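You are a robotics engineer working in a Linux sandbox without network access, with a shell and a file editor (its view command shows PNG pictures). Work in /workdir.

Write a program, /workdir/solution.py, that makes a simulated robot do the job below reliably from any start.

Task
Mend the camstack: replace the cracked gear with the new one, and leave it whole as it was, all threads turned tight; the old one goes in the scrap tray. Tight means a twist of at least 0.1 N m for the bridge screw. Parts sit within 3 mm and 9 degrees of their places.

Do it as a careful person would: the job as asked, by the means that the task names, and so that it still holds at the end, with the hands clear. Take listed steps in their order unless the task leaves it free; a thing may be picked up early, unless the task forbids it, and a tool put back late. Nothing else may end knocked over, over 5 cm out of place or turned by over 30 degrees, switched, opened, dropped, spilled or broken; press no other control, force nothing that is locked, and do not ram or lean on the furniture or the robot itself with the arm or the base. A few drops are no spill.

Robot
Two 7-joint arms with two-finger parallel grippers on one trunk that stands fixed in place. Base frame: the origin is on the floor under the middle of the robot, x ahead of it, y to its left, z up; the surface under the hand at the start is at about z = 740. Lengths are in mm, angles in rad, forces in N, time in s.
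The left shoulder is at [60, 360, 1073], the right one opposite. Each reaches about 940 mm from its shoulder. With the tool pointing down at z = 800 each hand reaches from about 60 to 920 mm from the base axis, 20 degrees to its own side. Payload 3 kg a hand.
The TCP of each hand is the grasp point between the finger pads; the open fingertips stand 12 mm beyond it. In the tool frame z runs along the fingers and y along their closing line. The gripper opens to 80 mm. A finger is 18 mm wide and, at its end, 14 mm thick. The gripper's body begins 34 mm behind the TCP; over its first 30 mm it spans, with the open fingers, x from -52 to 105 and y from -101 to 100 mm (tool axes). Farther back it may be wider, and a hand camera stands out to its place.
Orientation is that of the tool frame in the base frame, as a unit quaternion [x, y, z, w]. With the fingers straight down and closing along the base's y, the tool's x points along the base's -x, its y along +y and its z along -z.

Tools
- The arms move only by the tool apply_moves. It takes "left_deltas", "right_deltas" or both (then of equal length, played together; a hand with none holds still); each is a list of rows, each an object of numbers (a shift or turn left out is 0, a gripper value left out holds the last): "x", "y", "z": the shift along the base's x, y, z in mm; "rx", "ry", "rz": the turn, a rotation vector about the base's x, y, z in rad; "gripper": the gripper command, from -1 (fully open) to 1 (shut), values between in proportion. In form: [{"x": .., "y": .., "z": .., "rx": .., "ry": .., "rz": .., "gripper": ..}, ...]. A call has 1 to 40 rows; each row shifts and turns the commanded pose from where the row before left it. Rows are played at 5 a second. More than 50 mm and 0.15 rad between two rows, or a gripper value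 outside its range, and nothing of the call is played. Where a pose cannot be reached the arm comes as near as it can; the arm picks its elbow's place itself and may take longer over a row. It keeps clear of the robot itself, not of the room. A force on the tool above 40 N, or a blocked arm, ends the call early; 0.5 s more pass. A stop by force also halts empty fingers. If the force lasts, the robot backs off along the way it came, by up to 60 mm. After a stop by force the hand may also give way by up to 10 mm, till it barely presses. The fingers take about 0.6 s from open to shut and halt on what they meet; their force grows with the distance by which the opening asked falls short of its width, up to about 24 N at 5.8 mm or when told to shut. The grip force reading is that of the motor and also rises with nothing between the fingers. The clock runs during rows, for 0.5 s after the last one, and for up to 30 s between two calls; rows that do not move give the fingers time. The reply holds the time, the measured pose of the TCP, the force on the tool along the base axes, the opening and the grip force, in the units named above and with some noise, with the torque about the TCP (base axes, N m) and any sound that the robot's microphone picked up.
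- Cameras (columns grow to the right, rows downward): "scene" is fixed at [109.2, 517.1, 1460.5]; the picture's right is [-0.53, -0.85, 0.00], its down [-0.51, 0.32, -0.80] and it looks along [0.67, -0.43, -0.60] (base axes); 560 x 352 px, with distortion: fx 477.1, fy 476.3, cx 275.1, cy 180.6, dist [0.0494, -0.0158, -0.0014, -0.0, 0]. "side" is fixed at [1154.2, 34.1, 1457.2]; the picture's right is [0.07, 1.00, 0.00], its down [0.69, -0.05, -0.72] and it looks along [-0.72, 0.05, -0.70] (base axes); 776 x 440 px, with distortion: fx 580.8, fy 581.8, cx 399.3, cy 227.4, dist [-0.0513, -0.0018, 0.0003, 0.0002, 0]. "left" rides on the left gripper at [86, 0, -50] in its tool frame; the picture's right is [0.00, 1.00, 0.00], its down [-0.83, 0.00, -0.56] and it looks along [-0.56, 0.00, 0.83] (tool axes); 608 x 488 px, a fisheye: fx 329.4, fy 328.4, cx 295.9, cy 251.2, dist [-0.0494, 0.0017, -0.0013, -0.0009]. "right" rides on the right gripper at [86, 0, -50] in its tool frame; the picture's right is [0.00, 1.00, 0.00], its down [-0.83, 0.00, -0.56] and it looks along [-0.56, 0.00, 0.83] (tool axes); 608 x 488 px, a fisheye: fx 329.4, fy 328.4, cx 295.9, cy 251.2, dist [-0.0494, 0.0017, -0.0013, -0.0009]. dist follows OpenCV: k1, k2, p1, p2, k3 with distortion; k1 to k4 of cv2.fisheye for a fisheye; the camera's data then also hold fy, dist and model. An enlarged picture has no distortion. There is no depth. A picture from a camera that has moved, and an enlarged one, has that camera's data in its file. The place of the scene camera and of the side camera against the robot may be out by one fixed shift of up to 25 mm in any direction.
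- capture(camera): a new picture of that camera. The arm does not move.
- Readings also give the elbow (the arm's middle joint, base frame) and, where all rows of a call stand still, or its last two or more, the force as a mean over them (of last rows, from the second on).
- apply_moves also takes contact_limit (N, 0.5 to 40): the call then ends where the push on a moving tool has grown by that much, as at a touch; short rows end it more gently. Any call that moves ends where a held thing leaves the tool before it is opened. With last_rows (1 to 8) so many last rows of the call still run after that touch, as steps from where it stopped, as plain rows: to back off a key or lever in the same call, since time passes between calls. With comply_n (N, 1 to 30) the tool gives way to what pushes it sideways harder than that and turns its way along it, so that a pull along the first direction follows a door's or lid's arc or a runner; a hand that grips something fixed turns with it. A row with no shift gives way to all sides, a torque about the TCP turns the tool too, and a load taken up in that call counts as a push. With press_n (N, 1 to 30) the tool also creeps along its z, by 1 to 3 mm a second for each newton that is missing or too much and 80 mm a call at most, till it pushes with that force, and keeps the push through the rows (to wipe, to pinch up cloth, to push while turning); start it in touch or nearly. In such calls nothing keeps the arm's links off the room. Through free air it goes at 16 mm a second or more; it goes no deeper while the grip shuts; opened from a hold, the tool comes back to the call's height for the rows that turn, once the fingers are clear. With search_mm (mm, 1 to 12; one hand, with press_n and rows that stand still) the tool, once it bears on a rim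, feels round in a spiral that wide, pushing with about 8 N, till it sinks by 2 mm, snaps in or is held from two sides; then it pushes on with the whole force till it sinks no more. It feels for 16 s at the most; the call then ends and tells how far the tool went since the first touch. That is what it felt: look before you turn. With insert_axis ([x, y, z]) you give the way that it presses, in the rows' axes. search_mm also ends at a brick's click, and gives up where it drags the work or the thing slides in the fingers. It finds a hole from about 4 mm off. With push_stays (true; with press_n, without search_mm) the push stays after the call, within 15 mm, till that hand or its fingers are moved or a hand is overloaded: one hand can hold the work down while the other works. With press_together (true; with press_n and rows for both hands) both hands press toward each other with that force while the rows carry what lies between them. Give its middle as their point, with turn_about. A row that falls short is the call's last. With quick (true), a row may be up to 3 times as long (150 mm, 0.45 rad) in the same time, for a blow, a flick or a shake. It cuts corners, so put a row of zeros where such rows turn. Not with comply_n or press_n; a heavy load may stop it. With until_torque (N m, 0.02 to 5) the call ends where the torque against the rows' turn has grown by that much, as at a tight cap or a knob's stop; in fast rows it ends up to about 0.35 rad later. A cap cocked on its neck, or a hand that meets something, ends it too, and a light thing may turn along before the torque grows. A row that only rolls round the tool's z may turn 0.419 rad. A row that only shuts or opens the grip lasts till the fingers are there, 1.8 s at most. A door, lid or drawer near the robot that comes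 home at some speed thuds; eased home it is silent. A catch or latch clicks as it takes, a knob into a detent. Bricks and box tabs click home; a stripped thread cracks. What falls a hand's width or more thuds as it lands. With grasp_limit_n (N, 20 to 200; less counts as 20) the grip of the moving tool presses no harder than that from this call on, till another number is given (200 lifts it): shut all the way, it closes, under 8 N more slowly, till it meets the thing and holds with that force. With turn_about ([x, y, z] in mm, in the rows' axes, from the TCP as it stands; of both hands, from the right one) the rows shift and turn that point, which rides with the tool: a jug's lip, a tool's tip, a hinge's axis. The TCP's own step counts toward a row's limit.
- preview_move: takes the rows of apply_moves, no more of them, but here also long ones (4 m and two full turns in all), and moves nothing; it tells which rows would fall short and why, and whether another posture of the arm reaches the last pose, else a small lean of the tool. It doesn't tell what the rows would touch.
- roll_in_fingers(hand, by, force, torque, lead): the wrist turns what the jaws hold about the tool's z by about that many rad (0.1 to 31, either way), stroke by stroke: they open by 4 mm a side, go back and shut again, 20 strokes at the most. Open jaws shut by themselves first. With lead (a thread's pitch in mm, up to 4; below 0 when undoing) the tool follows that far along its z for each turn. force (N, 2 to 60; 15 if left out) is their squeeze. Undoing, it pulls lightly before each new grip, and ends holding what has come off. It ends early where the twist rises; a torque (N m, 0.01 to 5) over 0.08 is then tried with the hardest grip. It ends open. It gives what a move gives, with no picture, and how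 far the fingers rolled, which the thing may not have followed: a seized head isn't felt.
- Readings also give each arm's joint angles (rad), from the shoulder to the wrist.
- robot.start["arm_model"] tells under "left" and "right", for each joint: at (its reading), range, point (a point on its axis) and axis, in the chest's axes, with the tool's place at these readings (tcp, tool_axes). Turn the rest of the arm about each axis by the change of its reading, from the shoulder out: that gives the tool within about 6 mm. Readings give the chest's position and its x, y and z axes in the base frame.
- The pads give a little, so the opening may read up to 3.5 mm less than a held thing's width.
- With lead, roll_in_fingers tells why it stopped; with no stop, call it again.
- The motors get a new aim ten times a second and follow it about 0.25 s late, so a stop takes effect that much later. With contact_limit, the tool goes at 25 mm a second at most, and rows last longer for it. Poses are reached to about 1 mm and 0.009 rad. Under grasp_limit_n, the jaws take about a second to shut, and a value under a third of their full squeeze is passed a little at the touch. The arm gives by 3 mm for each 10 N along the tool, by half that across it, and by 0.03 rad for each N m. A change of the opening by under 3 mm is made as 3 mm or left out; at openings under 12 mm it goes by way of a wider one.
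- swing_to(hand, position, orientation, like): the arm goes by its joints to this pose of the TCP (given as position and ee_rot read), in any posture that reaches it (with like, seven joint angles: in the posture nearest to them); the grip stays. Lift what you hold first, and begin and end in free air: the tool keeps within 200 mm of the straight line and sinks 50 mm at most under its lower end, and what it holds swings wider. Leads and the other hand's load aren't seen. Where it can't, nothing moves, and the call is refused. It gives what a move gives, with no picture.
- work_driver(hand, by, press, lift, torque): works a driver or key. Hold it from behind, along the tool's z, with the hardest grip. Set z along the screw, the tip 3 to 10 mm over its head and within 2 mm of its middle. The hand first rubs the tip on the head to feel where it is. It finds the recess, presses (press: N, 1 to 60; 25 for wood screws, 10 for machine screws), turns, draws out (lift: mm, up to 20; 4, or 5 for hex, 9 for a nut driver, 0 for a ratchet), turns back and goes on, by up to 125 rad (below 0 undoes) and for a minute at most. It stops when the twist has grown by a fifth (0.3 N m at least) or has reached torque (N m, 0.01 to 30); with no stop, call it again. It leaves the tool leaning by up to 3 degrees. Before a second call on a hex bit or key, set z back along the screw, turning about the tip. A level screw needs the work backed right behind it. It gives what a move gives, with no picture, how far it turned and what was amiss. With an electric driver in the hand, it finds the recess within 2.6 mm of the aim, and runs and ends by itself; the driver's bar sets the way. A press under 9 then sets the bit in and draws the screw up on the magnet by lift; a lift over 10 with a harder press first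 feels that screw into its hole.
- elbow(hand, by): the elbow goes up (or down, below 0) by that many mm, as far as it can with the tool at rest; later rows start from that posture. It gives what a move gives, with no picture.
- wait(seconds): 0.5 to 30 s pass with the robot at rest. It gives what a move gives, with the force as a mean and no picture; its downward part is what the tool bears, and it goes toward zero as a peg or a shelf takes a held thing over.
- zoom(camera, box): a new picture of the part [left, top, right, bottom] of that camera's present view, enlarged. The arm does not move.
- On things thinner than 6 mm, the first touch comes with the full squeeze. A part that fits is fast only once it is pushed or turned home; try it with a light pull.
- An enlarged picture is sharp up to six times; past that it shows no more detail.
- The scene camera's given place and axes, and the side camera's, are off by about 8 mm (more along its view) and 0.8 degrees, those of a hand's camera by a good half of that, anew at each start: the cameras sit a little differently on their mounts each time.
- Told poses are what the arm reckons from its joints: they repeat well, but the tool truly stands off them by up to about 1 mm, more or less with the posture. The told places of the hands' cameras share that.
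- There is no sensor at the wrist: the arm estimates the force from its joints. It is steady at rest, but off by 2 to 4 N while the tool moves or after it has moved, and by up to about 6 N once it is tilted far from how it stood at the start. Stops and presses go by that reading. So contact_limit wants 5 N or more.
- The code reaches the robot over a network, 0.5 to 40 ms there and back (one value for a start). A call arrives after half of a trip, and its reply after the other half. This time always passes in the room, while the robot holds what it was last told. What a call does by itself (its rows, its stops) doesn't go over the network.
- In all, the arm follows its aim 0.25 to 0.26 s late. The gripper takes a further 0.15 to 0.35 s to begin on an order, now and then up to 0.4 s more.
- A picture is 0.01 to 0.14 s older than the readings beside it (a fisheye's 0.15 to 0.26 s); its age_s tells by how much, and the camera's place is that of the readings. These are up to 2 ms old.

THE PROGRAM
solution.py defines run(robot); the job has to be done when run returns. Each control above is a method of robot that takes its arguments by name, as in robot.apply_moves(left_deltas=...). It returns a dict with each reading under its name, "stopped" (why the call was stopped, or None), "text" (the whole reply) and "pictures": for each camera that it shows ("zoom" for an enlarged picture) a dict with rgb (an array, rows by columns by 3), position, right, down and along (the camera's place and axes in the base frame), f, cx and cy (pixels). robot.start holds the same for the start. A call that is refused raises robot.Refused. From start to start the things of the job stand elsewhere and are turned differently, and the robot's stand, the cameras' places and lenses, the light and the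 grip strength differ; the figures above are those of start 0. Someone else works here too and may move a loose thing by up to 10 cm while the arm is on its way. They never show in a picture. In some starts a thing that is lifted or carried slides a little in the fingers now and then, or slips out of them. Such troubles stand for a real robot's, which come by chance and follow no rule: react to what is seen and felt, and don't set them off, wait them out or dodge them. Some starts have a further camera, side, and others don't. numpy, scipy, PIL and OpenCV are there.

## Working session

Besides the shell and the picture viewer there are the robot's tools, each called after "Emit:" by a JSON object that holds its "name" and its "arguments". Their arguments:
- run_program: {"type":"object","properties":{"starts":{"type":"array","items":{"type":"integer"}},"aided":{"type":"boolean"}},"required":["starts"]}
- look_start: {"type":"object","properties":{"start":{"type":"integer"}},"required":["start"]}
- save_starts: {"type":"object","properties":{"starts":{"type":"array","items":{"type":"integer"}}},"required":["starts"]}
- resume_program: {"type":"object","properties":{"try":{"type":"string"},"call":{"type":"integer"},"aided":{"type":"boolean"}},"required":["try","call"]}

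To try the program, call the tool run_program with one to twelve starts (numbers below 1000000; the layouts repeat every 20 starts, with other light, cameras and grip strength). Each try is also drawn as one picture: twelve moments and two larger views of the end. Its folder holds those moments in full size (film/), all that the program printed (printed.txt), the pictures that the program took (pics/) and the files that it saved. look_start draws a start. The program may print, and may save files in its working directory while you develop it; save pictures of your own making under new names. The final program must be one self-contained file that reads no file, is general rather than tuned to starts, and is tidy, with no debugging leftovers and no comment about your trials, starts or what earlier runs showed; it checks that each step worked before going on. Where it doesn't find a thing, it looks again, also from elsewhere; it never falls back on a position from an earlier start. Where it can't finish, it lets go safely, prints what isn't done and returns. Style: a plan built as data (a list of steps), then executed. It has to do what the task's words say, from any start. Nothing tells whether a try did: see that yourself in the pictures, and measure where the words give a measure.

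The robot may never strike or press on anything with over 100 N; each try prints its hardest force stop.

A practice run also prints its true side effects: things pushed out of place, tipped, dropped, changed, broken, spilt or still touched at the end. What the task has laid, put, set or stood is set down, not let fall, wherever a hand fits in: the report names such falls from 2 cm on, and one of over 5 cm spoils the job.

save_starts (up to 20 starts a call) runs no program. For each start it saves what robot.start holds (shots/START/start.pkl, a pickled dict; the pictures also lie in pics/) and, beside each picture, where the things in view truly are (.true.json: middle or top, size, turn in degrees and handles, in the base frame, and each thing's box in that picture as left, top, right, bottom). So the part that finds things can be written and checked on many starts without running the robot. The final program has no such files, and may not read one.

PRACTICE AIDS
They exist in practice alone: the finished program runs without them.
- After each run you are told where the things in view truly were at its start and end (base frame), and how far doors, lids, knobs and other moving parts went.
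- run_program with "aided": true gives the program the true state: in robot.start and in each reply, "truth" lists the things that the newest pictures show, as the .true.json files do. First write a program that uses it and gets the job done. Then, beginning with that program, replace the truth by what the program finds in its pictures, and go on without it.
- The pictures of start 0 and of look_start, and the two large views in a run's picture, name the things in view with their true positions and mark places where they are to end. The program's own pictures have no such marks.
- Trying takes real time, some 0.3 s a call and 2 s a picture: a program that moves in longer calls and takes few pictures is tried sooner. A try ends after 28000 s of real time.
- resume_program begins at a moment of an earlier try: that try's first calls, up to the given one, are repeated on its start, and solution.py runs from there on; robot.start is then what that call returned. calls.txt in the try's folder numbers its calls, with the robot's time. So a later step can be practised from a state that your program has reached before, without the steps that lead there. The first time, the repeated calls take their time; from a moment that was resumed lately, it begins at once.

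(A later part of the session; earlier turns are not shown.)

```bash
cd /workdir; cat src/a* src/b*
```

```text
"""Mend the camstack: swap its cracked gear for the new one and screw it together again.

The left hand does the assembly and turns the screws. The right hand fetches the
screwdriver and moves whatever lies beyond the left hand's reach. Things are found by
matching their edges in the pictures of the hand cameras, which are first calibrated on the
camstack itself. Lengths are in mm, angles in rad, and a pose is a 4 x 4 matrix.
"""
from copy import copy
from dataclasses import dataclass, field, replace
from itertools import product
from math import atan2, ceil, cos, hypot, pi, radians, sin

import cv2
import numpy as np
from scipy.optimize import least_squares
from scipy.spatial.transform import Rotation


class Failed(Exception):
    """A step could not be done."""


# ---------------------------------------------------------------- geometry

UP = np.array([0.0, 0.0, 1.0])
FINGERS_DOWN = np.diag([-1.0, 1.0, -1.0, 1.0])


def pose(position=(0, 0, 0), turn=(0, 0, 0)):
    """The pose with this position and rotation vector."""
    result = np.eye(4)
    result[:3, :3] = Rotation.from_rotvec(turn).as_matrix()
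    result[:3, 3] = position
    return result


def flat_pose(position, yaw=0.0):
    return pose(position, (0, 0, yaw))


def tool_pose(position, yaw, lean=(0, 0)):
    """Fingers down, turned by yaw, then leaning along the level vector lean by its length."""
    return pose(position, (lean[1], -lean[0], 0)) @ flat_pose((0, 0, 0), yaw) @ FINGERS_DOWN


def yaw_and_lean(tool):
    """The inverse of tool_pose."""
    along = tool[:3, 2]
    level = hypot(along[0], along[1])
    lean = along[:2] * atan2(level, -along[2]) / max(level, 1e-9)
    return yaw_of(pose(turn=(-lean[1], lean[0], 0)) @ tool @ FINGERS_DOWN), lean


def yaw_of(frame):
    return atan2(frame[1, 0], frame[0, 0])


def inverse(frame):
    return np.linalg.inv(frame)


def carry(frame, points):
    """Points given in a frame, in the axes that the frame is given in."""
    return np.asarray(points, float) @ frame[:3, :3].T + frame[:3, 3]


def shifted(frame, by):
    return pose(by) @ frame


def at_height(frame, z):
    return shifted(frame, UP * (z - frame[2, 3]))


def turn_between(first, second):
    return Rotation.from_matrix(second[:3, :3] @ first[:3, :3].T).as_rotvec()


def heading(angle):
    return np.array([cos(angle), sin(angle)])


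def wrap(angle, period=2 * pi):
    return (angle + period / 2) % period - period / 2


def norm(vectors):
    return np.linalg.norm(vectors, axis=-1)


def unit(vectors):
    return vectors / np.maximum(norm(vectors), 1e-9)[..., None]


# ---------------------------------------------------------------- what the things look like

# Colours as logarithms against the mat's: (red - green, blue - green), and a range of brightness.
COLOURS = {
    "mat": ((-0.01, 0.0), (-0.6, 0.3)),
    "white": ((-0.02, 0.09), (-0.25, 0.6)),
    "steel": ((-0.06, 0.12), (-0.9, 0.3)),
    "black": ((0.0, 0.07), (-2.5, -0.75)),
    "teal": ((-0.22, 0.19), (-1.4, -0.4)),
    "red": ((0.6, 0.09), (-1.6, 0.0)),
    "orange": ((0.28, -0.25), (-1.2, 0.2)),
    "yellow": ((0.1, -0.55), (-1.0, 0.2)),
    "green": ((-0.35, -0.15), (-1.4, 0.0)),
    "blue": ((-0.22, 0.58), (-1.4, 0.0)),
    "wood": ((0.33, -0.1), (-1.4, -0.4)),
}
ALWAYS, NEAR_SIDE, FAR_SIDE = 0, 1, -1


@dataclass(eq=False)
class Shape:
    """A thing in its own frame.

    Each row of edges holds a point, the edge's direction, and the side from which it is seen (or
    zeros). Each row of profile holds x, radius and direction of a body that is round about the x
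    axis. patches are points of known colour and solids are boxes (low corner, high corner).
    """
    name: str
    edges: np.ndarray
    patches: dict
    solids: list
    grain: float                # the smallest detail that can be trusted
    period: float = 2 * pi      # it looks the same when turned by this
    yaw_step: float = 0.17      # its colours tell its yaw to about this
    profile: np.ndarray = None
    lying: np.ndarray = field(default_factory=pose)   # its pose on the table
    mounted: "Shape" = None     # what shows of it on the shaft

    @property
    def corners(self):
        return np.array([(x, y, z) for low, high in self.solids
                         for x in (low[0], high[0]) for y in (low[1], high[1]) for z in (low[2], high[2])], float)

    def seen_from(self, eye):
        """The points and directions of the edges that show to an eye in the thing's frame."""
        edges = self.edges if self.profile is None else np.vstack([self.edges, contour(self.profile, eye)])
        points, along, facing = np.split(edges, 3, axis=1)
        rays = eye - points
        seen = (facing * rays).sum(axis=1) >= 0
        for low, high in self.solids:
            ends = np.array([np.add(low, 1.0) - points, np.subtract(high, 1.0) - points]) / (rays + 1e-9)
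            enters, leaves = ends.min(axis=0).max(axis=1), ends.max(axis=0).min(axis=1)
            seen &= (enters > leaves) | (enters < 0)
        return points[seen], along[seen]


def contour(profile, eye):
    """Edge rows for the outline that a round body shows to an eye."""
    x, radius, dx, dr = np.split(profile, 4, axis=1)
    axis, toward = np.array([1.0, 0, 0]), unit(eye * (0, 1, 1))
    cosine = (radius + dr / dx * (eye[0] - x)) / (eye @ toward)
    sine = np.sqrt(np.maximum(1 - cosine ** 2, 0))
    rows = []
    for side in (1, -1):
        outward = cosine * toward + side * sine * np.cross(axis, toward)
        points = x * axis + radius * outward
        along = unit(np.cross(dx * outward - dr * axis, eye - points))
        rows.append(np.c_[points, along, 0 * points][sine[:, 0] > 0])
    return np.vstack(rows)


def spread(corners, spacing):
    """Evenly spaced points along an open polyline, with its direction at each."""
    corners = np.array(corners, float)
    sides = np.diff(corners, axis=0)
    run = np.r_[0, np.cumsum(norm(sides))]
    count = max(1, round(run[-1] / spacing))
    stations = (np.arange(count) + 0.5) * run[-1] / count
    side = np.searchsorted(run, stations) - 1
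    return corners[side] + unit(sides[side]) * (stations - run[side])[:, None], unit(sides[side])


def line(corners, spacing, seen=ALWAYS):
    """Edge rows of a polyline that runs anticlockwise round the thing."""
    points, along = spread(corners, spacing)
    return np.c_[points, along, seen * np.cross(along, UP)]


def turned(corners, spacing):
    """Profile rows of a polyline of (x, radius)."""
    points = spread(corners, spacing)[0]
    return np.c_[points, unit(np.gradient(points, axis=0))]


def band(x, radius, spacing):
    """Edge rows of a border between two colours that runs round the x axis."""
    rows = line(ring(radius, x), spacing, NEAR_SIDE)
    return np.roll(rows.reshape(-1, 3, 3), 1, axis=2).reshape(-1, 9)


def rectangle(x, y, z):
    """A closed polyline round the ranges x and y; a single number stands for plus and minus."""
    (x0, x1), (y0, y1) = [v if isinstance(v, tuple) else (-v, v) for v in (x, y)]
    return [(x0, y0, z), (x1, y0, z), (x1, y1, z), (x0, y1, z), (x0, y0, z)]


def ring(radius, z, count=48):
    """A closed polyline; radius is a number or a function of the angle."""
    angles = np.linspace(0, 2 * pi, count + 1)
    radii = radius(angles) if callable(radius) else radius
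    return np.c_[radii * np.cos(angles), radii * np.sin(angles), np.full(count + 1, z)]


def box(x, y, z):
    return tuple(zip(*[v if isinstance(v, tuple) else (-v, v) for v in (x, y, z)]))


def lobes(count, top, foot, inner, outer, phase=0.0):
    """The radius of a toothed disc; top and foot are a tooth's half widths in degrees."""
    return lambda angles: np.interp(np.degrees(abs(wrap(angles - radians(phase), 2 * pi / count))),
                                    (top, foot), (outer, inner))


def disc(name, colour, radius, height, straight=True):
    """A cam or gear with its chamfered square hole. Only straight flanks show a clear lower rim."""
    rim = line(ring(radius, height, 720), 0.9)
    edges = [rim, line(rectangle(6.25, 6.25, height), 0.6), line(rectangle(5.3, 5.3, height - 1), 0.6, FAR_SIDE)]
    if straight:
        edges.append(line(ring(radius, HUB_HEIGHT, 720), 0.9, NEAR_SIDE))
    patches = {colour: np.vstack([ring(19, height, 10)[1:], ring(10.5, height, 4)[1:]]), "mat": ring(42, 0, 12)[1:]}
    shape = Shape(name, np.vstack(edges), patches, [box(26, 26, (0, height))], 0.3, pi / 2, pi / 2)
    return replace(shape, mounted=replace(shape, edges=rim))


CAM_HEIGHT, GEAR_HEIGHT, HUB_HEIGHT = 11.0, 14.0, 3.0
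CAMS = [disc("blue cam", "blue", lambda a: 23.2 + 1.8 * np.cos(8 * a), CAM_HEIGHT),
        disc("green cam", "green", lobes(4, 6.5, 17.5, 21.4, 25), CAM_HEIGHT),
        disc("yellow cam", "yellow", lambda a: 21.4 + 3.6 * abs(np.cos(2 * a)), CAM_HEIGHT),
        disc("red cam", "red", lobes(12, 4.9, 10.1, 21.4, 25), CAM_HEIGHT)]
NEW_GEAR, OLD_GEAR = [disc(name, colour, lobes(32, 1.4, 4.2, 23.2, 26, 4.2), GEAR_HEIGHT, straight=False)
                      for name, colour in (("new gear", "white"), ("cracked gear", "orange"))]

# In the camstack's frame x points away from its label, y along the bridge, z up from the table.
GEAR_SEAT, BRIDGE_SEAT, BRIDGE_HEIGHT, SCREW_Y, HEAD_HEIGHT = 24.0, 83.0, 8.0, 52.0, 4.0
BRIDGE_TOP = BRIDGE_SEAT + BRIDGE_HEIGHT
SHOULDER = 82.0   # here the square shaft ends in a round pin


def bridge_edges(z):
    return np.vstack([line(rectangle(11, 64, z + BRIDGE_HEIGHT), 2), line(rectangle(11, 64, z), 3, NEAR_SIDE),
                      line(ring(4, z + BRIDGE_HEIGHT), 1)])


CAMSTACK = Shape("camstack",
                 np.vstack([line(rectangle(50, 85, 6.6), 4, FAR_SIDE), line(rectangle(50, 85, 1.5), 4, NEAR_SIDE),
                            line(rectangle((-47.7, -36.3), 45.1, 8.4), 2), bridge_edges(BRIDGE_SEAT)]),
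                 {"teal": [(x, y, 6) for x in (-38, 0, 38) for y in (-77, 77)] + [(-38, y, 6) for y in (-58, 58)],
                  "mat": [(-58, y, 0) for y in (-70, -25, 25, 70)] + [(x, y, 0) for x in (-32, 32) for y in (-96, 96)],
                  "blue": [(x, 0, 82) for x in (-17, 17)]},
                 [box(50, 85, (0, 7)), box(13, 106, (0, 6)), box(33, 70, (0, GEAR_SEAT)),
                  box(25, 25, (0, BRIDGE_SEAT)), box(11, 64, (0, BRIDGE_TOP))], 0.5)
BRIDGE = Shape("bridge", bridge_edges(0),
               {"steel": [(x, y, 8) for x in (-6, 6) for y in (-59, -36, -15, 15, 36, 59)],
                "mat": [(x, y, 0) for x in (-23, 23) for y in (-50, 0, 50)] + [(0, -76, 0), (0, 76, 0)]},
               [box(11, 64, (0, BRIDGE_HEIGHT))], 0.4, pi)

# The screwdriver points along its x axis, and lies on its handle with the tip down.
DRIVER_END = 102.0
HANDLE = [(-102, 2), (-101, 7.5), (-98, 12), (-93, 15), (-86, 16), (-48, 16), (-38, 15.3), (-23, 12.5), (-16, 12),
          (-7, 12.8), (-2, 11.8), (0.6, 9), (1.5, 4)]
BIT = [(88, 2.8), (97.5, 2.8), (100, 2), (102, 0.3)]
DRIVER = Shape("screwdriver", np.vstack([band(-23.3, 12.5, 2), band(88, 2.8, 1.5)]),
               {"black": [(x, y, 8) for x in (-75, -55, -35) for y in (-5, 5)],
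                "red": [(x, y, 6) for x in (-96, -15, -5) for y in (-5, 5)],
                "mat": [(x, y, -15) for x in (-75, -10, 30) for y in (-32, 32)]},
               [box((-102, 1.5), 17, 16), box((1.5, 102), 3, 3)], 1.0, yaw_step=0.12,
               profile=np.vstack([turned(HANDLE, 1.8), turned([(10, 2.8), (88, 2.8)], 8), turned(BIT, 1.5)]),
               lying=pose((0, 0, 13.5), (0, 0.07, 0)))
DRIVER_TIP = Shape("tip of the screwdriver", band(88, 2.8, 0.4), {}, [box((60, 102), 3, 3)], 0.25,
                   profile=np.vstack([turned([(60, 2.8), (88, 2.8)], 2), turned(BIT, 0.6)]))

TRAY_FLOOR, TRAY_RIM = 4.0, 28.0
TRAY = Shape("scrap tray", np.vstack([line(rectangle(55, 50, TRAY_RIM - 1), 4, FAR_SIDE),
                                      line(rectangle(52, 47, TRAY_RIM - 1), 4, NEAR_SIDE)]),
             {"red": spread(rectangle(47, 42, TRAY_RIM), 22)[0], "mat": spread(rectangle(72, 67, 10), 35)[0]},
             [box(55, 50, (0, 2))] + [box(55, y, (0, TRAY_RIM)) for y in ((-50, -47), (47, 50))]
             + [box(x, 50, (0, TRAY_RIM)) for x in ((-55, -52), (52, 55))], 1.2, pi, pi)
BLOCK = Shape("screw block", line(rectangle(40, 20, 11), 4),
              {"wood": spread(rectangle(33, 13, 11), 20)[0], "mat": spread(rectangle(53, 33, 5), 30)[0]},
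              [box(40, 20, (0, 11))], 1.0, pi)

# The leaflet stands on its lower edge and leans back along its x axis.
LEAFLET = Shape("leaflet", line([(100, 210, 198), (0, 210, 0), (0, -210, 0), (100, -210, 198)], 8),
                {"white": [(6, y, 12) for y in range(-195, 196, 39)]
                          + [(z / 2, y, z) for y in (-202, 202) for z in (30, 60, 90)],
                 "mat": [(-9, y, 0) for y in range(-195, 196, 39)] + [(x, y, 0) for x in (5, 30) for y in (-222, 222)]},
                [box((z / 2 - 5, 193), 212, (z, z + 22)) for z in range(0, 264, 22)], 2.0, yaw_step=0.07)
```

```bash
cd /workdir; cat src/c* src/d*
```

```text
# ---------------------------------------------------------------- pictures

class View:
    """A hand camera's picture. error is the camera's true pose in its told frame."""

    def __init__(self, picture, error=np.eye(4)):
        self.picture = picture
        self.rgb = picture.get("rgb")
        self.told = np.eye(4)
        axes = np.column_stack([picture[name] for name in ("right", "down", "along")])
        self.told[:3, :3] = Rotation.from_matrix(axes).as_matrix()
        self.told[:3, 3] = picture["position"]
        self.camera = self.told @ error

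    def moved(self, change):
        """The same picture, with the camera moved by change in its own frame."""
        other = copy(self)
        other.camera = self.camera @ change
        return other

    @property
    def eye(self):
        return self.camera[:3, 3]

    def project(self, points):
        """The pixels (column, row) of points in the base frame."""
        local = (np.asarray(points, float) - self.eye) @ self.camera[:3, :3]
        lens = self.picture
        if lens.get("model") == "fisheye":
            radius = np.maximum(norm(local[..., :2]), 1e-9)
            angle = np.minimum(np.arctan2(radius, local[..., 2]), 1.4)
            scale = angle * np.polyval([*lens["dist"][::-1], 1], angle ** 2) / radius
        else:
            scale = 1 / np.maximum(local[..., 2], 1e-3)
        focal = np.array([lens["f"], lens.get("fy", lens["f"])])
        return local[..., :2] * scale[..., None] * focal + [lens["cx"], lens["cy"]]


def logarithm(rgb):
    return np.log(rgb.astype(np.float32) + 8)


def blurred(image, sigma):
    return cv2.GaussianBlur(image, (0, 0), sigma)


def sample(image, pixels, outside=0.0):
    """The image's values at an array of pixels with two leading axes."""
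    return cv2.remap(image, pixels.astype(np.float32), None, cv2.INTER_LINEAR, borderValue=(outside,) * 4)


def grid(xs, ys, z):
    return np.stack(np.broadcast_arrays(np.asarray(xs)[:, None], np.asarray(ys)[None, :], z), axis=-1)


def likeness(view, mat, colour):
    """For each pixel, from 0 to 1, how well it has the named colour; mat is the mat's own."""
    tint, (darkest, brightest) = COLOURS[colour]
    image = blurred(logarithm(view.rgb), 1.0) - mat
    chroma, light = image[..., ::2] - image[..., 1:2], image.mean(axis=2)
    tint = np.array(tint, np.float32)
    strength = np.clip(chroma @ tint / (tint @ tint), 0.8, 1.8)
    miss = norm(chroma - strength[..., None] * tint) / (0.045 + 0.15 * norm(tint))
    return np.exp(-miss ** 2 - ((light - np.clip(light, darkest, brightest)) / 0.15) ** 2).astype(np.float32)


def colour_score(view, maps, shape, yaw, places):
    """How well the shape's patches agree with the picture at each place of a grid."""
    score = 1.0
    for colour, points in shape.patches.items():
        points = carry(flat_pose((0, 0, 0), yaw) @ shape.lying, points)
        score = score * np.mean([sample(maps[colour], view.project(places + point)) for point in points], axis=0)
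    return score ** (1 / len(shape.patches))


def candidates(view, mat, shape, places, yaws, count=3):
    """The poses on a grid of places at which the colours fit best, with their scores."""
    maps = {colour: likeness(view, mat, colour) for colour in shape.patches}
    scores = np.array([blurred(colour_score(view, maps, shape, yaw, places), 0.7) for yaw in yaws])
    found = []
    for _ in range(count):
        turn, i, j = np.unravel_index(scores.argmax(), scores.shape)
        found.append((float(scores[turn, i, j]), flat_pose(places[i, j], yaws[turn]) @ shape.lying))
        scores[:, norm(places - places[i, j]) < 40] = 0
    return found


def edge_field(view, sigma):
    """Each pixel's edge direction as a doubled angle, of length near 1 on a clear edge."""
    image = blurred(logarithm(view.rgb), sigma)
    slope = (cv2.Sobel(image, -1, 1, 0) + 1j * cv2.Sobel(image, -1, 0, 1)) * sigma / 8
    edges = (slope ** 2).sum(axis=2) / ((abs(slope) ** 2).sum(axis=2) + 0.025 ** 2)
    return np.dstack([edges.real, edges.imag]).astype(np.float32)


def outline(view, shape, place):
    """The shape's visible edge points in its own frame, their pixels, and the edges' normals there."""
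    points, along = shape.seen_from(carry(inverse(place), view.eye))
    pixels = view.project(carry(place, points))
    normals = unit(view.project(carry(place, points + 0.1 * along)) - pixels) @ [[0, 1], [-1, 0]]
    return points, pixels, normals


def pixels_per_mm(view, place):
    return view.picture["f"] / norm(place[:3, 3] - view.eye)


def edge_score(edges, pixels, normals):
    doubled = np.c_[normals[:, 0] ** 2 - normals[:, 1] ** 2, 2 * normals[:, 0] * normals[:, 1]]
    return np.einsum("ijk,jk->i", sample(edges, pixels), doubled) / len(normals)


def support(view, shape, place):
    """From 0 to 1, how much of the shape's outline the picture shows at this pose."""
    _, pixels, normals = outline(view, shape, place)
    edges = edge_field(view, max(1.2, 0.7 * shape.grain * pixels_per_mm(view, place)))
    return float(edge_score(edges, pixels[None], normals)[0])


def search(view, shape, guess, reach, swing, axes=np.eye(3)[:2]):
    """The pose within reach (along two axes) and swing (about z) of guess whose edges fit best."""
    cell = max(2 * shape.grain, reach / 25)
    edges = edge_field(view, max(1.2, 0.6 * cell * pixels_per_mm(view, guess)))
    steps = np.arange(-ceil(reach / cell), ceil(reach / cell) + 1) * cell
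    shifts = grid(steps, steps, 0)[..., :2].reshape(-1, 2) @ axes
    count = ceil(swing * abs(shape.corners[:, :2]).max() / cell / 1.3)
    best = (-1.0, guess)
    for yaw in np.linspace(-swing, swing, 2 * count + 1):
        place = guess @ flat_pose((0, 0, 0), yaw)
        points, _, normals = outline(view, shape, place)
        scores = edge_score(edges, view.project(carry(place, points) + shifts[:, None]), normals)
        if scores.max() > best[0]:
            best = (scores.max(), shifted(place, shifts[scores.argmax()]))
    return best[1]


def nearest_edges(view, shape, place, reach):
    """For each edge point of the shape, the clearest edge within reach along its normal."""
    points, pixels, normals = outline(view, shape, place)
    scale = pixels_per_mm(view, place)
    image = blurred(logarithm(view.rgb), max(1.0, 0.15 * reach * scale))
    offsets = np.linspace(-1, 1, 41) * max(reach * scale, 3.0)
    across = pixels[:, None] + offsets[:, None] * normals[:, None]
    slope = norm(sample(image, across + normals[:, None], np.nan) - sample(image, across - normals[:, None], np.nan))
    slope = np.nan_to_num(slope)
    inner = slope[:, 1:-1]
    peaks = (inner > slope[:, :-2]) & (inner >= slope[:, 2:])
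    worth = peaks * np.sqrt(inner) * np.exp(-(offsets[1:-1] / offsets[-1]) ** 2)
    index, rows = worth.argmax(axis=1) + 1, np.arange(len(points))
    before, peak, after = (slope[rows, index + k] for k in (-1, 0, 1))
    fine = np.clip((after - before) / (4 * peak - 2 * before - 2 * after + 1e-9), -0.5, 0.5)
    targets = pixels + (offsets[index] + fine * (offsets[1] - offsets[0]))[:, None] * normals
    weights = (worth.max(axis=1) > 0) * peak / (peak + 0.06) / scale
    return points, targets, normals * weights[:, None]


TOOL_AXES = np.array([[0, 1, 0], [-0.83, 0, -0.56], [-0.56, 0, 0.83]])   # as a hand camera has them
FLAT = (20, 20, 0, 0, 0, 0.3)
FIXED = (0, 0, 0, 0, 0, 0)


def refine(views, shape, guess, freedom=FLAT, camera_freedom=FIXED, camera_shift=(0, 0, 0), reach=4.0):
    """Fit a pose, and with camera_freedom the camera's place on its mount, to the pictures' edges.

    The freedoms say how far each shift and turn may be off: the thing's in its own frame, the
    camera's shifts in its own and its turns in the tool's. reach is how far the edges may be off
    at first, in grains.
    """
    limits = np.array([*freedom, *camera_freedom], float)
    free = limits > 0

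    def unpack(values):
        steps = np.zeros(12)
        steps[free] = values * limits[free]
        return guess @ pose(steps[:3], steps[3:6]), pose(steps[6:9], TOOL_AXES @ steps[9:])

    def misses(values):
        place, change = unpack(values)
        parts = [((view.moved(change).project(carry(place, points)) - targets) * normals).sum(axis=1)
                 for view, (points, targets, normals) in zip(views, matches)]
        scaled = np.concatenate(parts) / (0.3 * width)
        return np.r_[np.sign(scaled) * np.sqrt(np.log1p(scaled ** 2)), values]

    values = np.r_[FIXED, camera_shift, 0, 0, 0][free] / limits[free]
    for width in np.geomspace(reach, 1.5, 3 + round(reach / 3)) * shape.grain:
        place, change = unpack(values)
        matches = [nearest_edges(view.moved(change), shape, place, width) for view in views]
        values = least_squares(misses, values, method="lm", max_nfev=150).x
    return unpack(values)


def calibration(views, guess, freedom):
    """The camstack's pose, and the error of the camera that took these pictures of it."""
    places = [refine([view], CAMSTACK, search(view, CAMSTACK, guess, 25, 0.1), (20, 20, 20, 0, 0, 0.3), reach=16)[0]
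              for view in views]
    matrix = np.vstack([np.c_[np.eye(3)[:, :2], -view.camera[:3, :3]] for view in views])
    shifts = np.linalg.lstsq(matrix, np.concatenate([(place - guess)[:3, 3] for place in places]), rcond=None)[0]
    guess = flat_pose(guess[:3, 3] + (*shifts[:2], 0), yaw_of(sum(places)))
    return refine(views, CAMSTACK, guess, freedom, (2, 2, 3, 0.002, 0.002, 0), shifts[2:], reach=18)
# ---------------------------------------------------------------- the hands

FINGERTIP = 12.3     # beyond the TCP
PALM = 34.0          # behind the TCP
WRIST_BACK = 207.0   # the wrist's centre lies this far behind the TCP ...
WRIST_SIDE = 88.0    # ... and this far beside the tool's axis
ARM_LENGTH = 716.0   # from the shoulder to the wrist's centre, just short of full stretch
YAW_RANGE = radians(155)

HAND_BODY = np.vstack([spread(outline, 12)[0] for outline in (
    rectangle(30, 100, -PALM), rectangle(15, 80, -PALM), rectangle(32, 102, -65), rectangle(32, 102, -95),
    rectangle((-52, 0), 20, -45), rectangle((0, 100), 18, -PALM - 3), rectangle((0, 107), 20, -65),
    ring(58, -130), ring(58, -170), ring(58, -210), ring(58, -260))])


def fingers(opening):
    """Points on the edges of both fingers, in the tool frame."""
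    side = spread([(0, FINGERTIP), (14, FINGERTIP), (15, -6), (26, -20), (27, -PALM)], 5)[0]
    return np.array([(x, sign * (opening / 2 + y), z) for x in (-9, 9) for sign in (-1, 1)
                     for y, z in [(0, FINGERTIP), (14, FINGERTIP), *side]])


class Hand:
    """One arm with its gripper and camera, and what it holds."""

    def __init__(self, robot, name, readings):
        self.robot, self.name, self.readings = robot, name, readings
        self.side = 1 if name == "left" else -1
        self.shoulder = np.add(readings["chest position"], (60, 360 * self.side, 0))
        self.lens = robot.start["pictures"][name]
        self.mount = inverse(self.tool) @ View(self.lens).told
        self.camera_error = np.eye(4)
        self.load = None     # the shape in the fingers,
        self.grip = None     # how it was taken,
        self.held = None     # and its pose in the tool frame

    @property
    def tool(self):
        turn = Rotation.from_quat(self.readings[self.name + "_ee_rot"]).as_rotvec()
        return pose(self.readings[self.name + "_position"], turn)

    @property
    def width(self):
        return self.readings[self.name + "_grip_width"]

    @property
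    def hull(self):
        """Points all over the hand and its load, in the tool frame."""
        load = [carry(self.held, self.load.corners)] if self.load else []
        return np.vstack([HAND_BODY, fingers(self.width), *load])

    def bearing(self, position):
        """The direction from the shoulder to a place."""
        return atan2(position[1] - self.shoulder[1], position[0] - self.shoulder[0])

    def easy_yaw(self, position):
        """The yaw at which the wrist is in the middle of its range."""
        return self.bearing(position) - self.side * pi / 4

    def wrist_angle(self, tool):
        return wrap(yaw_and_lean(tool)[0] - self.easy_yaw(tool[:3, 3]))

    def spare_reach(self, tool):
        wrist = carry(inverse(tool), self.shoulder) + UP * WRIST_BACK
        return ARM_LENGTH - hypot(norm(wrist[:2]) - WRIST_SIDE, wrist[2])

    def reaches(self, tool):
        return self.spare_reach(tool) >= 0 and abs(self.wrist_angle(tool)) <= YAW_RANGE

    def aimed(self, point, probe=(0, 0, 0), turn=0.0):
        """The pose that brings a point of the tool, probe, to point, as upright as the reach allows."""
        for lean in np.arange(0, 0.5, 0.005):
            tool = tool_pose((0, 0, 0), self.easy_yaw(point) + turn, lean * heading(self.bearing(point)))
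            tool = shifted(tool, point - carry(tool, probe))
            if self.spare_reach(tool) >= 0:
                break
        return tool

    def path(self, start, goal, step=45.0):
        """Poses along the straight line; the wrist turns the way that keeps it in its range."""
        ends = [np.r_[tool[:3, 3], self.easy_yaw(tool[:3, 3]) + self.wrist_angle(tool), yaw_and_lean(tool)[1]]
                for tool in (start, goal)]
        change = ends[1] - ends[0]
        count = max(1, ceil(norm(change[:3]) / step), ceil((abs(change[3]) + norm(change[4:])) / 0.14))
        return [tool_pose(p[:3], p[3], p[4:]) for p in np.linspace(*ends, count + 1)]

    def call(self, control, **arguments):
        reply = getattr(self.robot, control)(**arguments)
        self.readings.update(reply)
        return reply

    def play(self, rows, **options):
        return self.call("apply_moves", **{self.name + "_deltas": rows}, **options)

    def move(self, goal, step=45.0, opening=None, touch=None):
        """Go to goal. With touch (N), stop at a contact. Tells whether the hand got there."""
        path = self.path(self.tool, goal, step)
        rows = [dict(zip(("x", "y", "z", "rx", "ry", "rz"), map(float, (*(b - a)[:3, 3], *turn_between(a, b)))))
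                for a, b in zip(path, path[1:])] + ([] if touch else [{}])
        if opening is not None:
            rows[0]["gripper"] = 1 - opening / 40
        for first in range(0, len(rows), 40):
            if self.play(rows[first:first + 40], **({"contact_limit": touch} if touch else {}))["stopped"]:
                return False
        return norm((self.tool - goal)[:3, 3]) < 6 and norm(turn_between(goal, self.tool)) < 0.05

    def open_to(self, opening):
        self.play([{"gripper": 1 - opening / 40}, {}])

    def capture(self):
        return View(self.call("capture", camera=self.name)["pictures"][self.name], self.camera_error)

    def zoom(self, points, margin):
        """An enlarged picture of the points and of margin (mm) around them."""
        axes = dict(zip(("right", "down", "along", "position"), (self.tool @ self.mount)[:3].T))
        whole = View({**self.lens, **axes}, self.camera_error)
        pixels = whole.project(points)
        low, high = pixels.min(axis=0), pixels.max(axis=0)
        half = (high - low).max() / 2 + margin * self.lens["f"] / norm(points - whole.eye).min()
        if half > 200:
            return self.capture()
        half = max(half, 30)
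        centre = np.clip((low + high) / 2, half, np.array(self.lens["rgb"].shape[1::-1]) - half)
        box = [int(v) for v in (*(centre - half), *(centre + half))]
        return View(self.call("zoom", camera=self.name, box=box)["pictures"]["zoom"], self.camera_error)


# ---------------------------------------------------------------- ways to take the things

@dataclass(eq=False)
class Grip:
    """The tool's pose in a thing's frame, what the fingers read on it, and how wide they open for it."""
    tool: np.ndarray
    width: float
    opening: float


def side_grips(height, yaws, pitches, width, opening):
    """Grips on a flat thing. A pitch raises the camera's side, and the fingertips stay off the table."""
    return [Grip(flat_pose((0, 0, 1.8 + FINGERTIP * cos(pitch) + 9 * sin(pitch) if pitch else height), yaw)
                 @ pose(turn=(0, pitch, 0)) @ FINGERS_DOWN, width, opening)
            for pitch in np.radians(pitches) for yaw in np.radians(yaws)]


def driver_grips(xs, yaws, rolls, width, opening):
    """Grips across the lying screwdriver, drawn back till the fingertips stay off the table."""
    grips = []
    for roll, x, yaw in product(np.radians(rolls), xs, np.radians(yaws)):
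        tool = pose((x, 0, 0), (roll, 0, 0)) @ flat_pose((0, 0, 0), yaw) @ FINGERS_DOWN
        lowest = carry(DRIVER.lying @ tool, fingers(opening))[:, 2].min()
        grips.append(Grip(tool @ pose((0, 0, min(0, lowest - 1.2) / cos(roll))), width, opening))
    return grips


def grip_from_behind(height, width):
    """Takes a part that lies too deep on the shaft for the palm: leaning, between the two posts."""
    return Grip(tool_pose((-7, 0, height), pi, (radians(40), 0)), width, width + 4.2)


GEAR_WIDTH, CAM_WIDTH, BRIDGE_WIDTH = 50.8, 48.7, 21.7
ALL_ROUND = range(0, 360, 15)
SHAFT_GRIPS = driver_grips([20], [0], [0], 5, 24) + driver_grips([20], [0], [6, -6, 12, -12, 17, -17], 5, 18)
FITTING_GRIPS = {NEW_GEAR: side_grips(19.5, ALL_ROUND, [0], GEAR_WIDTH, 64),
                 BRIDGE: side_grips(14.2, [-90], [0], BRIDGE_WIDTH, 38),
                 **{cam: side_grips(14.2, [-90], [0], CAM_WIDTH, 62) for cam in CAMS}}
ANY_GRIPS = {DRIVER: SHAFT_GRIPS + driver_grips([-55, -72], [0, 180], [0, 8, -8, 16, -16, 21, -21, 25, -25], 33, 44),
             BRIDGE: side_grips(14.2, [-90, 90], [0, 15, 30], BRIDGE_WIDTH, 38),
             **{gear: side_grips(19.5, ALL_ROUND, range(0, 41, 5), GEAR_WIDTH, 64) for gear in (NEW_GEAR, OLD_GEAR)},
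             **{cam: side_grips(14.2, range(0, 360, 90), [0, 15, 30], CAM_WIDTH, 62) for cam in CAMS}}
```

```bash
cd /workdir; cat src/e*
```

```text
# ---------------------------------------------------------------- finding and moving things

WORK_AREA = (np.arange(420, 1010, 5), np.arange(-500, 540, 5))
LOOKOUTS = [("left", (590, 230, 1090), 0), ("right", (620, -230, 1090), 0), ("left", (680, 20, 1070), -90),
            ("right", (680, -120, 1070), 90), ("left", (520, 200, 1050), -160)]
HOVER = 90.0       # the hand looks at a thing from this far before it takes it
CARRY = 115.0      # on the way, everything stays this high over the table
SEEN = 0.6         # this much of an outline has to show,
IN_HAND = 0.45     # or this much where fingers or the shaft hide some of it;
CERTAIN = 0.72     # with this much no other guess is tried
SLIDES = [pose((0, 0, out), (0, tilt, 0)) for out in (0, 3, 6) for tilt in (0, 0.08, -0.08, 0.2, -0.2)]


class Worker:
    """Finds things on the table, takes them and puts them down."""

    def __init__(self, robot):
        readings = dict(robot.start)
        self.left, self.right = self.hands = [Hand(robot, name, readings) for name in ("left", "right")]
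        self.table = 740.0
        self.places = {}      # where the things lie that no hand holds
        self.strayed = set()  # those that may no longer be there

    # ----- room

    def clearance(self, points, ignoring=()):
        """The distance from the points to the nearest thing."""
        gaps = [99.0]
        for shape, place in self.places.items():
            if shape not in ignoring:
                local = carry(inverse(place), points)
                gaps += [norm(local - np.clip(local, low, high)).min() for low, high in shape.solids]
        return min(gaps)

    def merit(self, hand, tool, opening, ignoring):
        """How good a pose is for taking or leaving a thing; None if the hand cannot go there."""
        if not hand.reaches(tool):
            return None
        hull = np.vstack([HAND_BODY, fingers(opening)])
        swept = np.vstack([carry(tool, hull - UP * back) for back in (0, 20, 40, 65, HOVER)])
        room = min(self.clearance(swept, ignoring), carry(tool, HAND_BODY)[:, 2].min() - self.table)
        if room < 2.5:
            return None
        return min(room, 12) - 25 * norm(yaw_and_lean(tool)[1]) - abs(hand.wrist_angle(tool))

    def best_target(self, hand, held, opening, targets, ignoring):
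        """Of poses for a held thing, the one at which the hand has most room, or None."""
        rated = [(self.merit(hand, target @ inverse(held), opening, ignoring), target) for target in targets]
        return max((pair for pair in rated if pair[0] is not None), key=lambda pair: pair[0], default=(0, None))[1]

    def best_grip(self, shape, hands, grips, targets=None):
        """The best hand and grip for a lying thing that also serve at one of the targets, or None."""
        rated = [(self.merit(hand, self.places[shape] @ grip.tool, grip.opening, [shape]), hand, grip)
                 for hand in hands for grip in grips]
        rated = [(merit - 20 * bool(hand.load), hand, grip) for merit, hand, grip in rated if merit is not None]
        for _, hand, grip in sorted(rated, key=lambda choice: -choice[0]):
            if not targets or self.best_target(hand, inverse(grip.tool), grip.width + 6, targets, [shape]) is not None:
                return hand, grip
        return None

    # ----- moving about

    def go(self, hand, goal, **how):
        arrived = hand.move(goal, **how)
        self.check_load(hand)
        if not arrived:
            raise Failed(f"the {hand.name} hand did not get to its aim ({hand.readings['stopped'] or 'out of reach'})")

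    def check_load(self, hand):
        if hand.load and hand.width < 0.6 * hand.grip.width:
            shape, hand.load = hand.load, None
            self.places[shape] = hand.tool @ hand.held
            self.strayed.add(shape)
            raise Failed(f"the {shape.name} has left the fingers")

    def travel(self, hand, goal, opening=None, alone=True):
        """Go up, across and down to goal, after the other hand has made way."""
        if alone:
            self.park(self.right if hand is self.left else self.left)
        hull, start = hand.hull, hand.tool
        height = self.table + CARRY - min((hull @ tool[2, :3]).min() for tool in hand.path(start, goal))
        first, last = [at_height(tool, max(tool[2, 3], height)) for tool in (start, goal)]
        for detour in (0, 70, 140):
            route = [first, shifted(first, (-detour, 0, 0)), shifted(last, (-detour, 0, 0)), last]
            poses = [tool for a, b in zip(route, route[1:]) for tool in hand.path(a, b)[1:-1]]
            if not poses or self.clearance(np.vstack([carry(tool, hull) for tool in poses])) > 8:
                break
        route = [start, *route, goal]
        for before, tool in zip(route, route[1:]):
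            if not np.allclose(before, tool):
                self.go(hand, tool, opening=opening)

    def park(self, hand):
        position = np.array([480, 400 * hand.side, 1060])
        if norm(hand.tool[:3, 3] - position) > 30:
            self.travel(hand, tool_pose(position, hand.easy_yaw(position)), alone=False)

    # ----- looking

    def on_table(self, shape, place):
        return flat_pose((*place[:2, 3], self.table), yaw_of(place)) @ shape.lying

    def inspect(self, hand, shape, guesses, reach, swing, axes=np.eye(3)[:2], freedom=FLAT, least=SEEN):
        """The thing's pose near one of the guesses, from an enlarged picture, or None if it is not there."""
        view = hand.zoom(np.vstack([carry(guess, shape.corners) for guess in guesses]), reach)
        found = None
        for guess in guesses:
            place = refine([view], shape, search(view, shape, guess, reach, swing, axes), freedom)[0]
            score = support(view, shape, place)
            if score > least:
                found, least = place, score + 0.02
            if score > CERTAIN:
                break
        return found

    def spot(self, hand, view, shape):
        """Search a whole picture for a thing that lies on the table; tells whether it was found."""
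        spots = grid(*WORK_AREA, self.table)
        mat = np.nanmedian(sample(logarithm(view.rgb), view.project(spots[10:80, 40:160]), np.nan), axis=(0, 1))
        last_yaw = yaw_of(self.places[shape]) if shape in self.places else 0.0
        sweep = 0.5 if shape in (LEAFLET, CAMSTACK) else shape.period / 2
        count = int(sweep / shape.yaw_step)
        for score, guess in candidates(view, mat, shape, spots, last_yaw + np.arange(-count, count + 1) * shape.yaw_step):
            if score > 0.4:
                place = self.inspect(hand, shape, [guess], 12 + 8 * shape.grain, min(shape.yaw_step, shape.period / 2))
                if place is not None:
                    self.places[shape] = self.on_table(shape, place)
                    self.strayed.discard(shape)
                    return True
        return False

    def survey(self, shapes):
        """Look for things from one lookout after another; returns those that were not found."""
        for name, position, yaw in LOOKOUTS:
            if shapes:
                hand = getattr(self, name)
                self.travel(hand, tool_pose(position, radians(yaw)), None if hand.load else 80)
                view = hand.capture()
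                shapes = [shape for shape in shapes if not self.spot(hand, view, shape)]
        return shapes

    def find(self, *shapes):
        missing = self.survey(shapes)
        if missing:
            raise Failed(f"the {missing[0].name} is nowhere to be seen")

    def look_again(self, hand, shape):
        """Measure a thing from close by, and give up the present aim if it has been moved."""
        before = self.places[shape]
        if self.is_loose(shape):
            place = self.inspect(hand, shape, [before], 6 + 6 * shape.grain, 0.2)
        else:
            place = self.inspect(hand, shape.mounted or shape, [before], 2, 0.05, least=IN_HAND)
        if place is None:
            self.strayed.add(shape)
            raise Failed(f"the {shape.name} is not where it was")
        self.places[shape] = at_height(place, before[2, 3])

    def look_in_hand(self, hand):
        """Measure how the load sits in the fingers, which always hold it midway between them."""
        tool = hand.tool
        freedom = (3, 3, 3, 0, 0.05, 0.05) if hand.load is DRIVER else (5, 5, 5, 0.1, 0.1, 0.2)
        guesses = [tool @ slide @ hand.held for slide in SLIDES]
        place = self.inspect(hand, hand.load, guesses, 6, 0.12, tool[:3, :2].T, freedom, IN_HAND)
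        if place is not None:
            held = inverse(tool) @ place
            hand.held = shifted(held, (0, -carry(held, hand.grip.tool[:3, 3])[1], 0))

    # ----- taking and putting

    def pick(self, hand, shape, grip):
        if hand.load:
            self.set_aside(hand)
        back = pose((0, 0, -HOVER))
        self.travel(hand, self.places[shape] @ grip.tool @ back, grip.opening + 7)
        self.look_again(hand, shape)
        tool = self.places[shape] @ grip.tool
        self.go(hand, tool @ pose((0, 0, -45)), opening=grip.opening)
        hand.move(tool, touch=8 if self.is_loose(shape) else 16)
        if norm((hand.tool - tool)[:3, 3]) < 3:
            hand.open_to(0)
        if abs(hand.width - grip.width) > 3:
            hand.open_to(grip.opening)
            self.go(hand, hand.tool @ back)
            raise Failed(f"the fingers did not get hold of the {shape.name}")
        hand.load, hand.grip = shape, grip
        hand.held = inverse(hand.tool) @ self.places.pop(shape)

    def let_go(self, hand):
        """Open the fingers a little and draw them back."""
        self.places[hand.load] = hand.tool @ hand.held
        hand.load = None
        hand.open_to(hand.width + 7)
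        self.go(hand, hand.tool @ pose((0, 0, -HOVER)), step=25)

    def put(self, hand, target):
        """Set the load down at target, or on whatever bears it a little above that."""
        shape = hand.load
        self.travel(hand, shifted(target @ inverse(hand.held), UP * 40))
        self.look_in_hand(hand)
        tool = target @ inverse(hand.held)
        hand.move(shifted(tool, UP * -6), step=4, touch=6)
        self.check_load(hand)
        if hand.tool[2, 3] > tool[2, 3] + 8:
            self.go(hand, shifted(tool, UP * 60))
            self.strayed.update(thing for thing, place in self.places.items() if self.is_loose(thing))
            raise Failed(f"something is in the way of the {shape.name}")
        self.let_go(hand)
        self.places[shape] = target
        self.look_again(hand, shape)

    def is_loose(self, shape):
        return shape is not CAMSTACK and self.places[shape][2, 3] < self.table + 20

    def set_aside(self, hand, near=None):
        """Put the load on the free spot of the table that is nearest to near."""
        shape = hand.load
        if near is None:
            near = (640, -300) if shape is DRIVER else self.places[CAMSTACK][:2, 3] + (-160, 130 * hand.side)
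        yaw = yaw_of(hand.tool @ hand.held) if hand.tool[2, 2] < -0.6 and shape is not DRIVER else pi / 2
        spots = grid(*WORK_AREA, self.table)[8::4, ::4].reshape(-1, 3)
        for spot in spots[np.argsort(norm(spots[:, :2] - near))]:
            target = flat_pose(spot, yaw) @ shape.lying
            footprint = carry(target, np.vstack([shape.corners, shape.edges[:, :3]]))
            if self.clearance(footprint) > 36 and \
                    self.best_target(hand, hand.held, hand.grip.opening, [target], ()) is not None:
                return self.put(hand, target)
        raise Failed(f"there is no room for the {shape.name}")

    def empty_hands(self):
        for hand in self.hands:
            if hand.load:
                self.set_aside(hand)

    def clear_hands(self):
        for hand in self.hands:
            self.park(hand)

    def holder(self, shape):
        return next((hand for hand in self.hands if hand.load is shape), None)

    def bring_within_reach(self, shape, hands, grips, targets=None):
        """A hand and grip for the thing; if none serves, it is first moved to where both hands reach."""
        self.find(*self.strayed)
        if not self.best_grip(shape, hands, grips, targets):
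            choice = self.best_grip(shape, self.hands, ANY_GRIPS[shape])
            if not choice:
                raise Failed(f"no hand can get at the {shape.name}")
            self.pick(choice[0], shape, choice[1])
            self.set_aside(choice[0], None if shape is DRIVER else (540, 20))
        choice = self.best_grip(shape, hands, grips, targets)
        if not choice:
            raise Failed(f"the {shape.name} cannot be taken as it has to be")
        return choice

    def fetch(self, shape, hand, grips):
        """See to it that the hand holds the thing with one of these grips."""
        holder = self.holder(shape)
        if holder is hand and hand.grip in grips:
            return
        if holder:
            self.set_aside(holder)
        self.pick(hand, shape, self.bring_within_reach(shape, [hand], grips)[1])

    def deliver(self, shape, targets):
        """Put the thing down at the first of these groups of poses that a hand can serve."""
        everywhere = [target for group in targets for target in group]
        hand = self.holder(shape)
        if hand and self.best_target(hand, hand.held, hand.width + 7, everywhere, ()) is None:
            self.set_aside(hand)
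        if not self.holder(shape):
            hand, grip = self.bring_within_reach(shape, self.hands, ANY_GRIPS[shape], everywhere)
            self.pick(hand, shape, grip)
        for group in targets:
            target = self.best_target(hand, hand.held, hand.width + 7, group, ())
            if target is not None:
                return self.put(hand, target)
        raise Failed(f"the {shape.name} cannot be put in its place")
```

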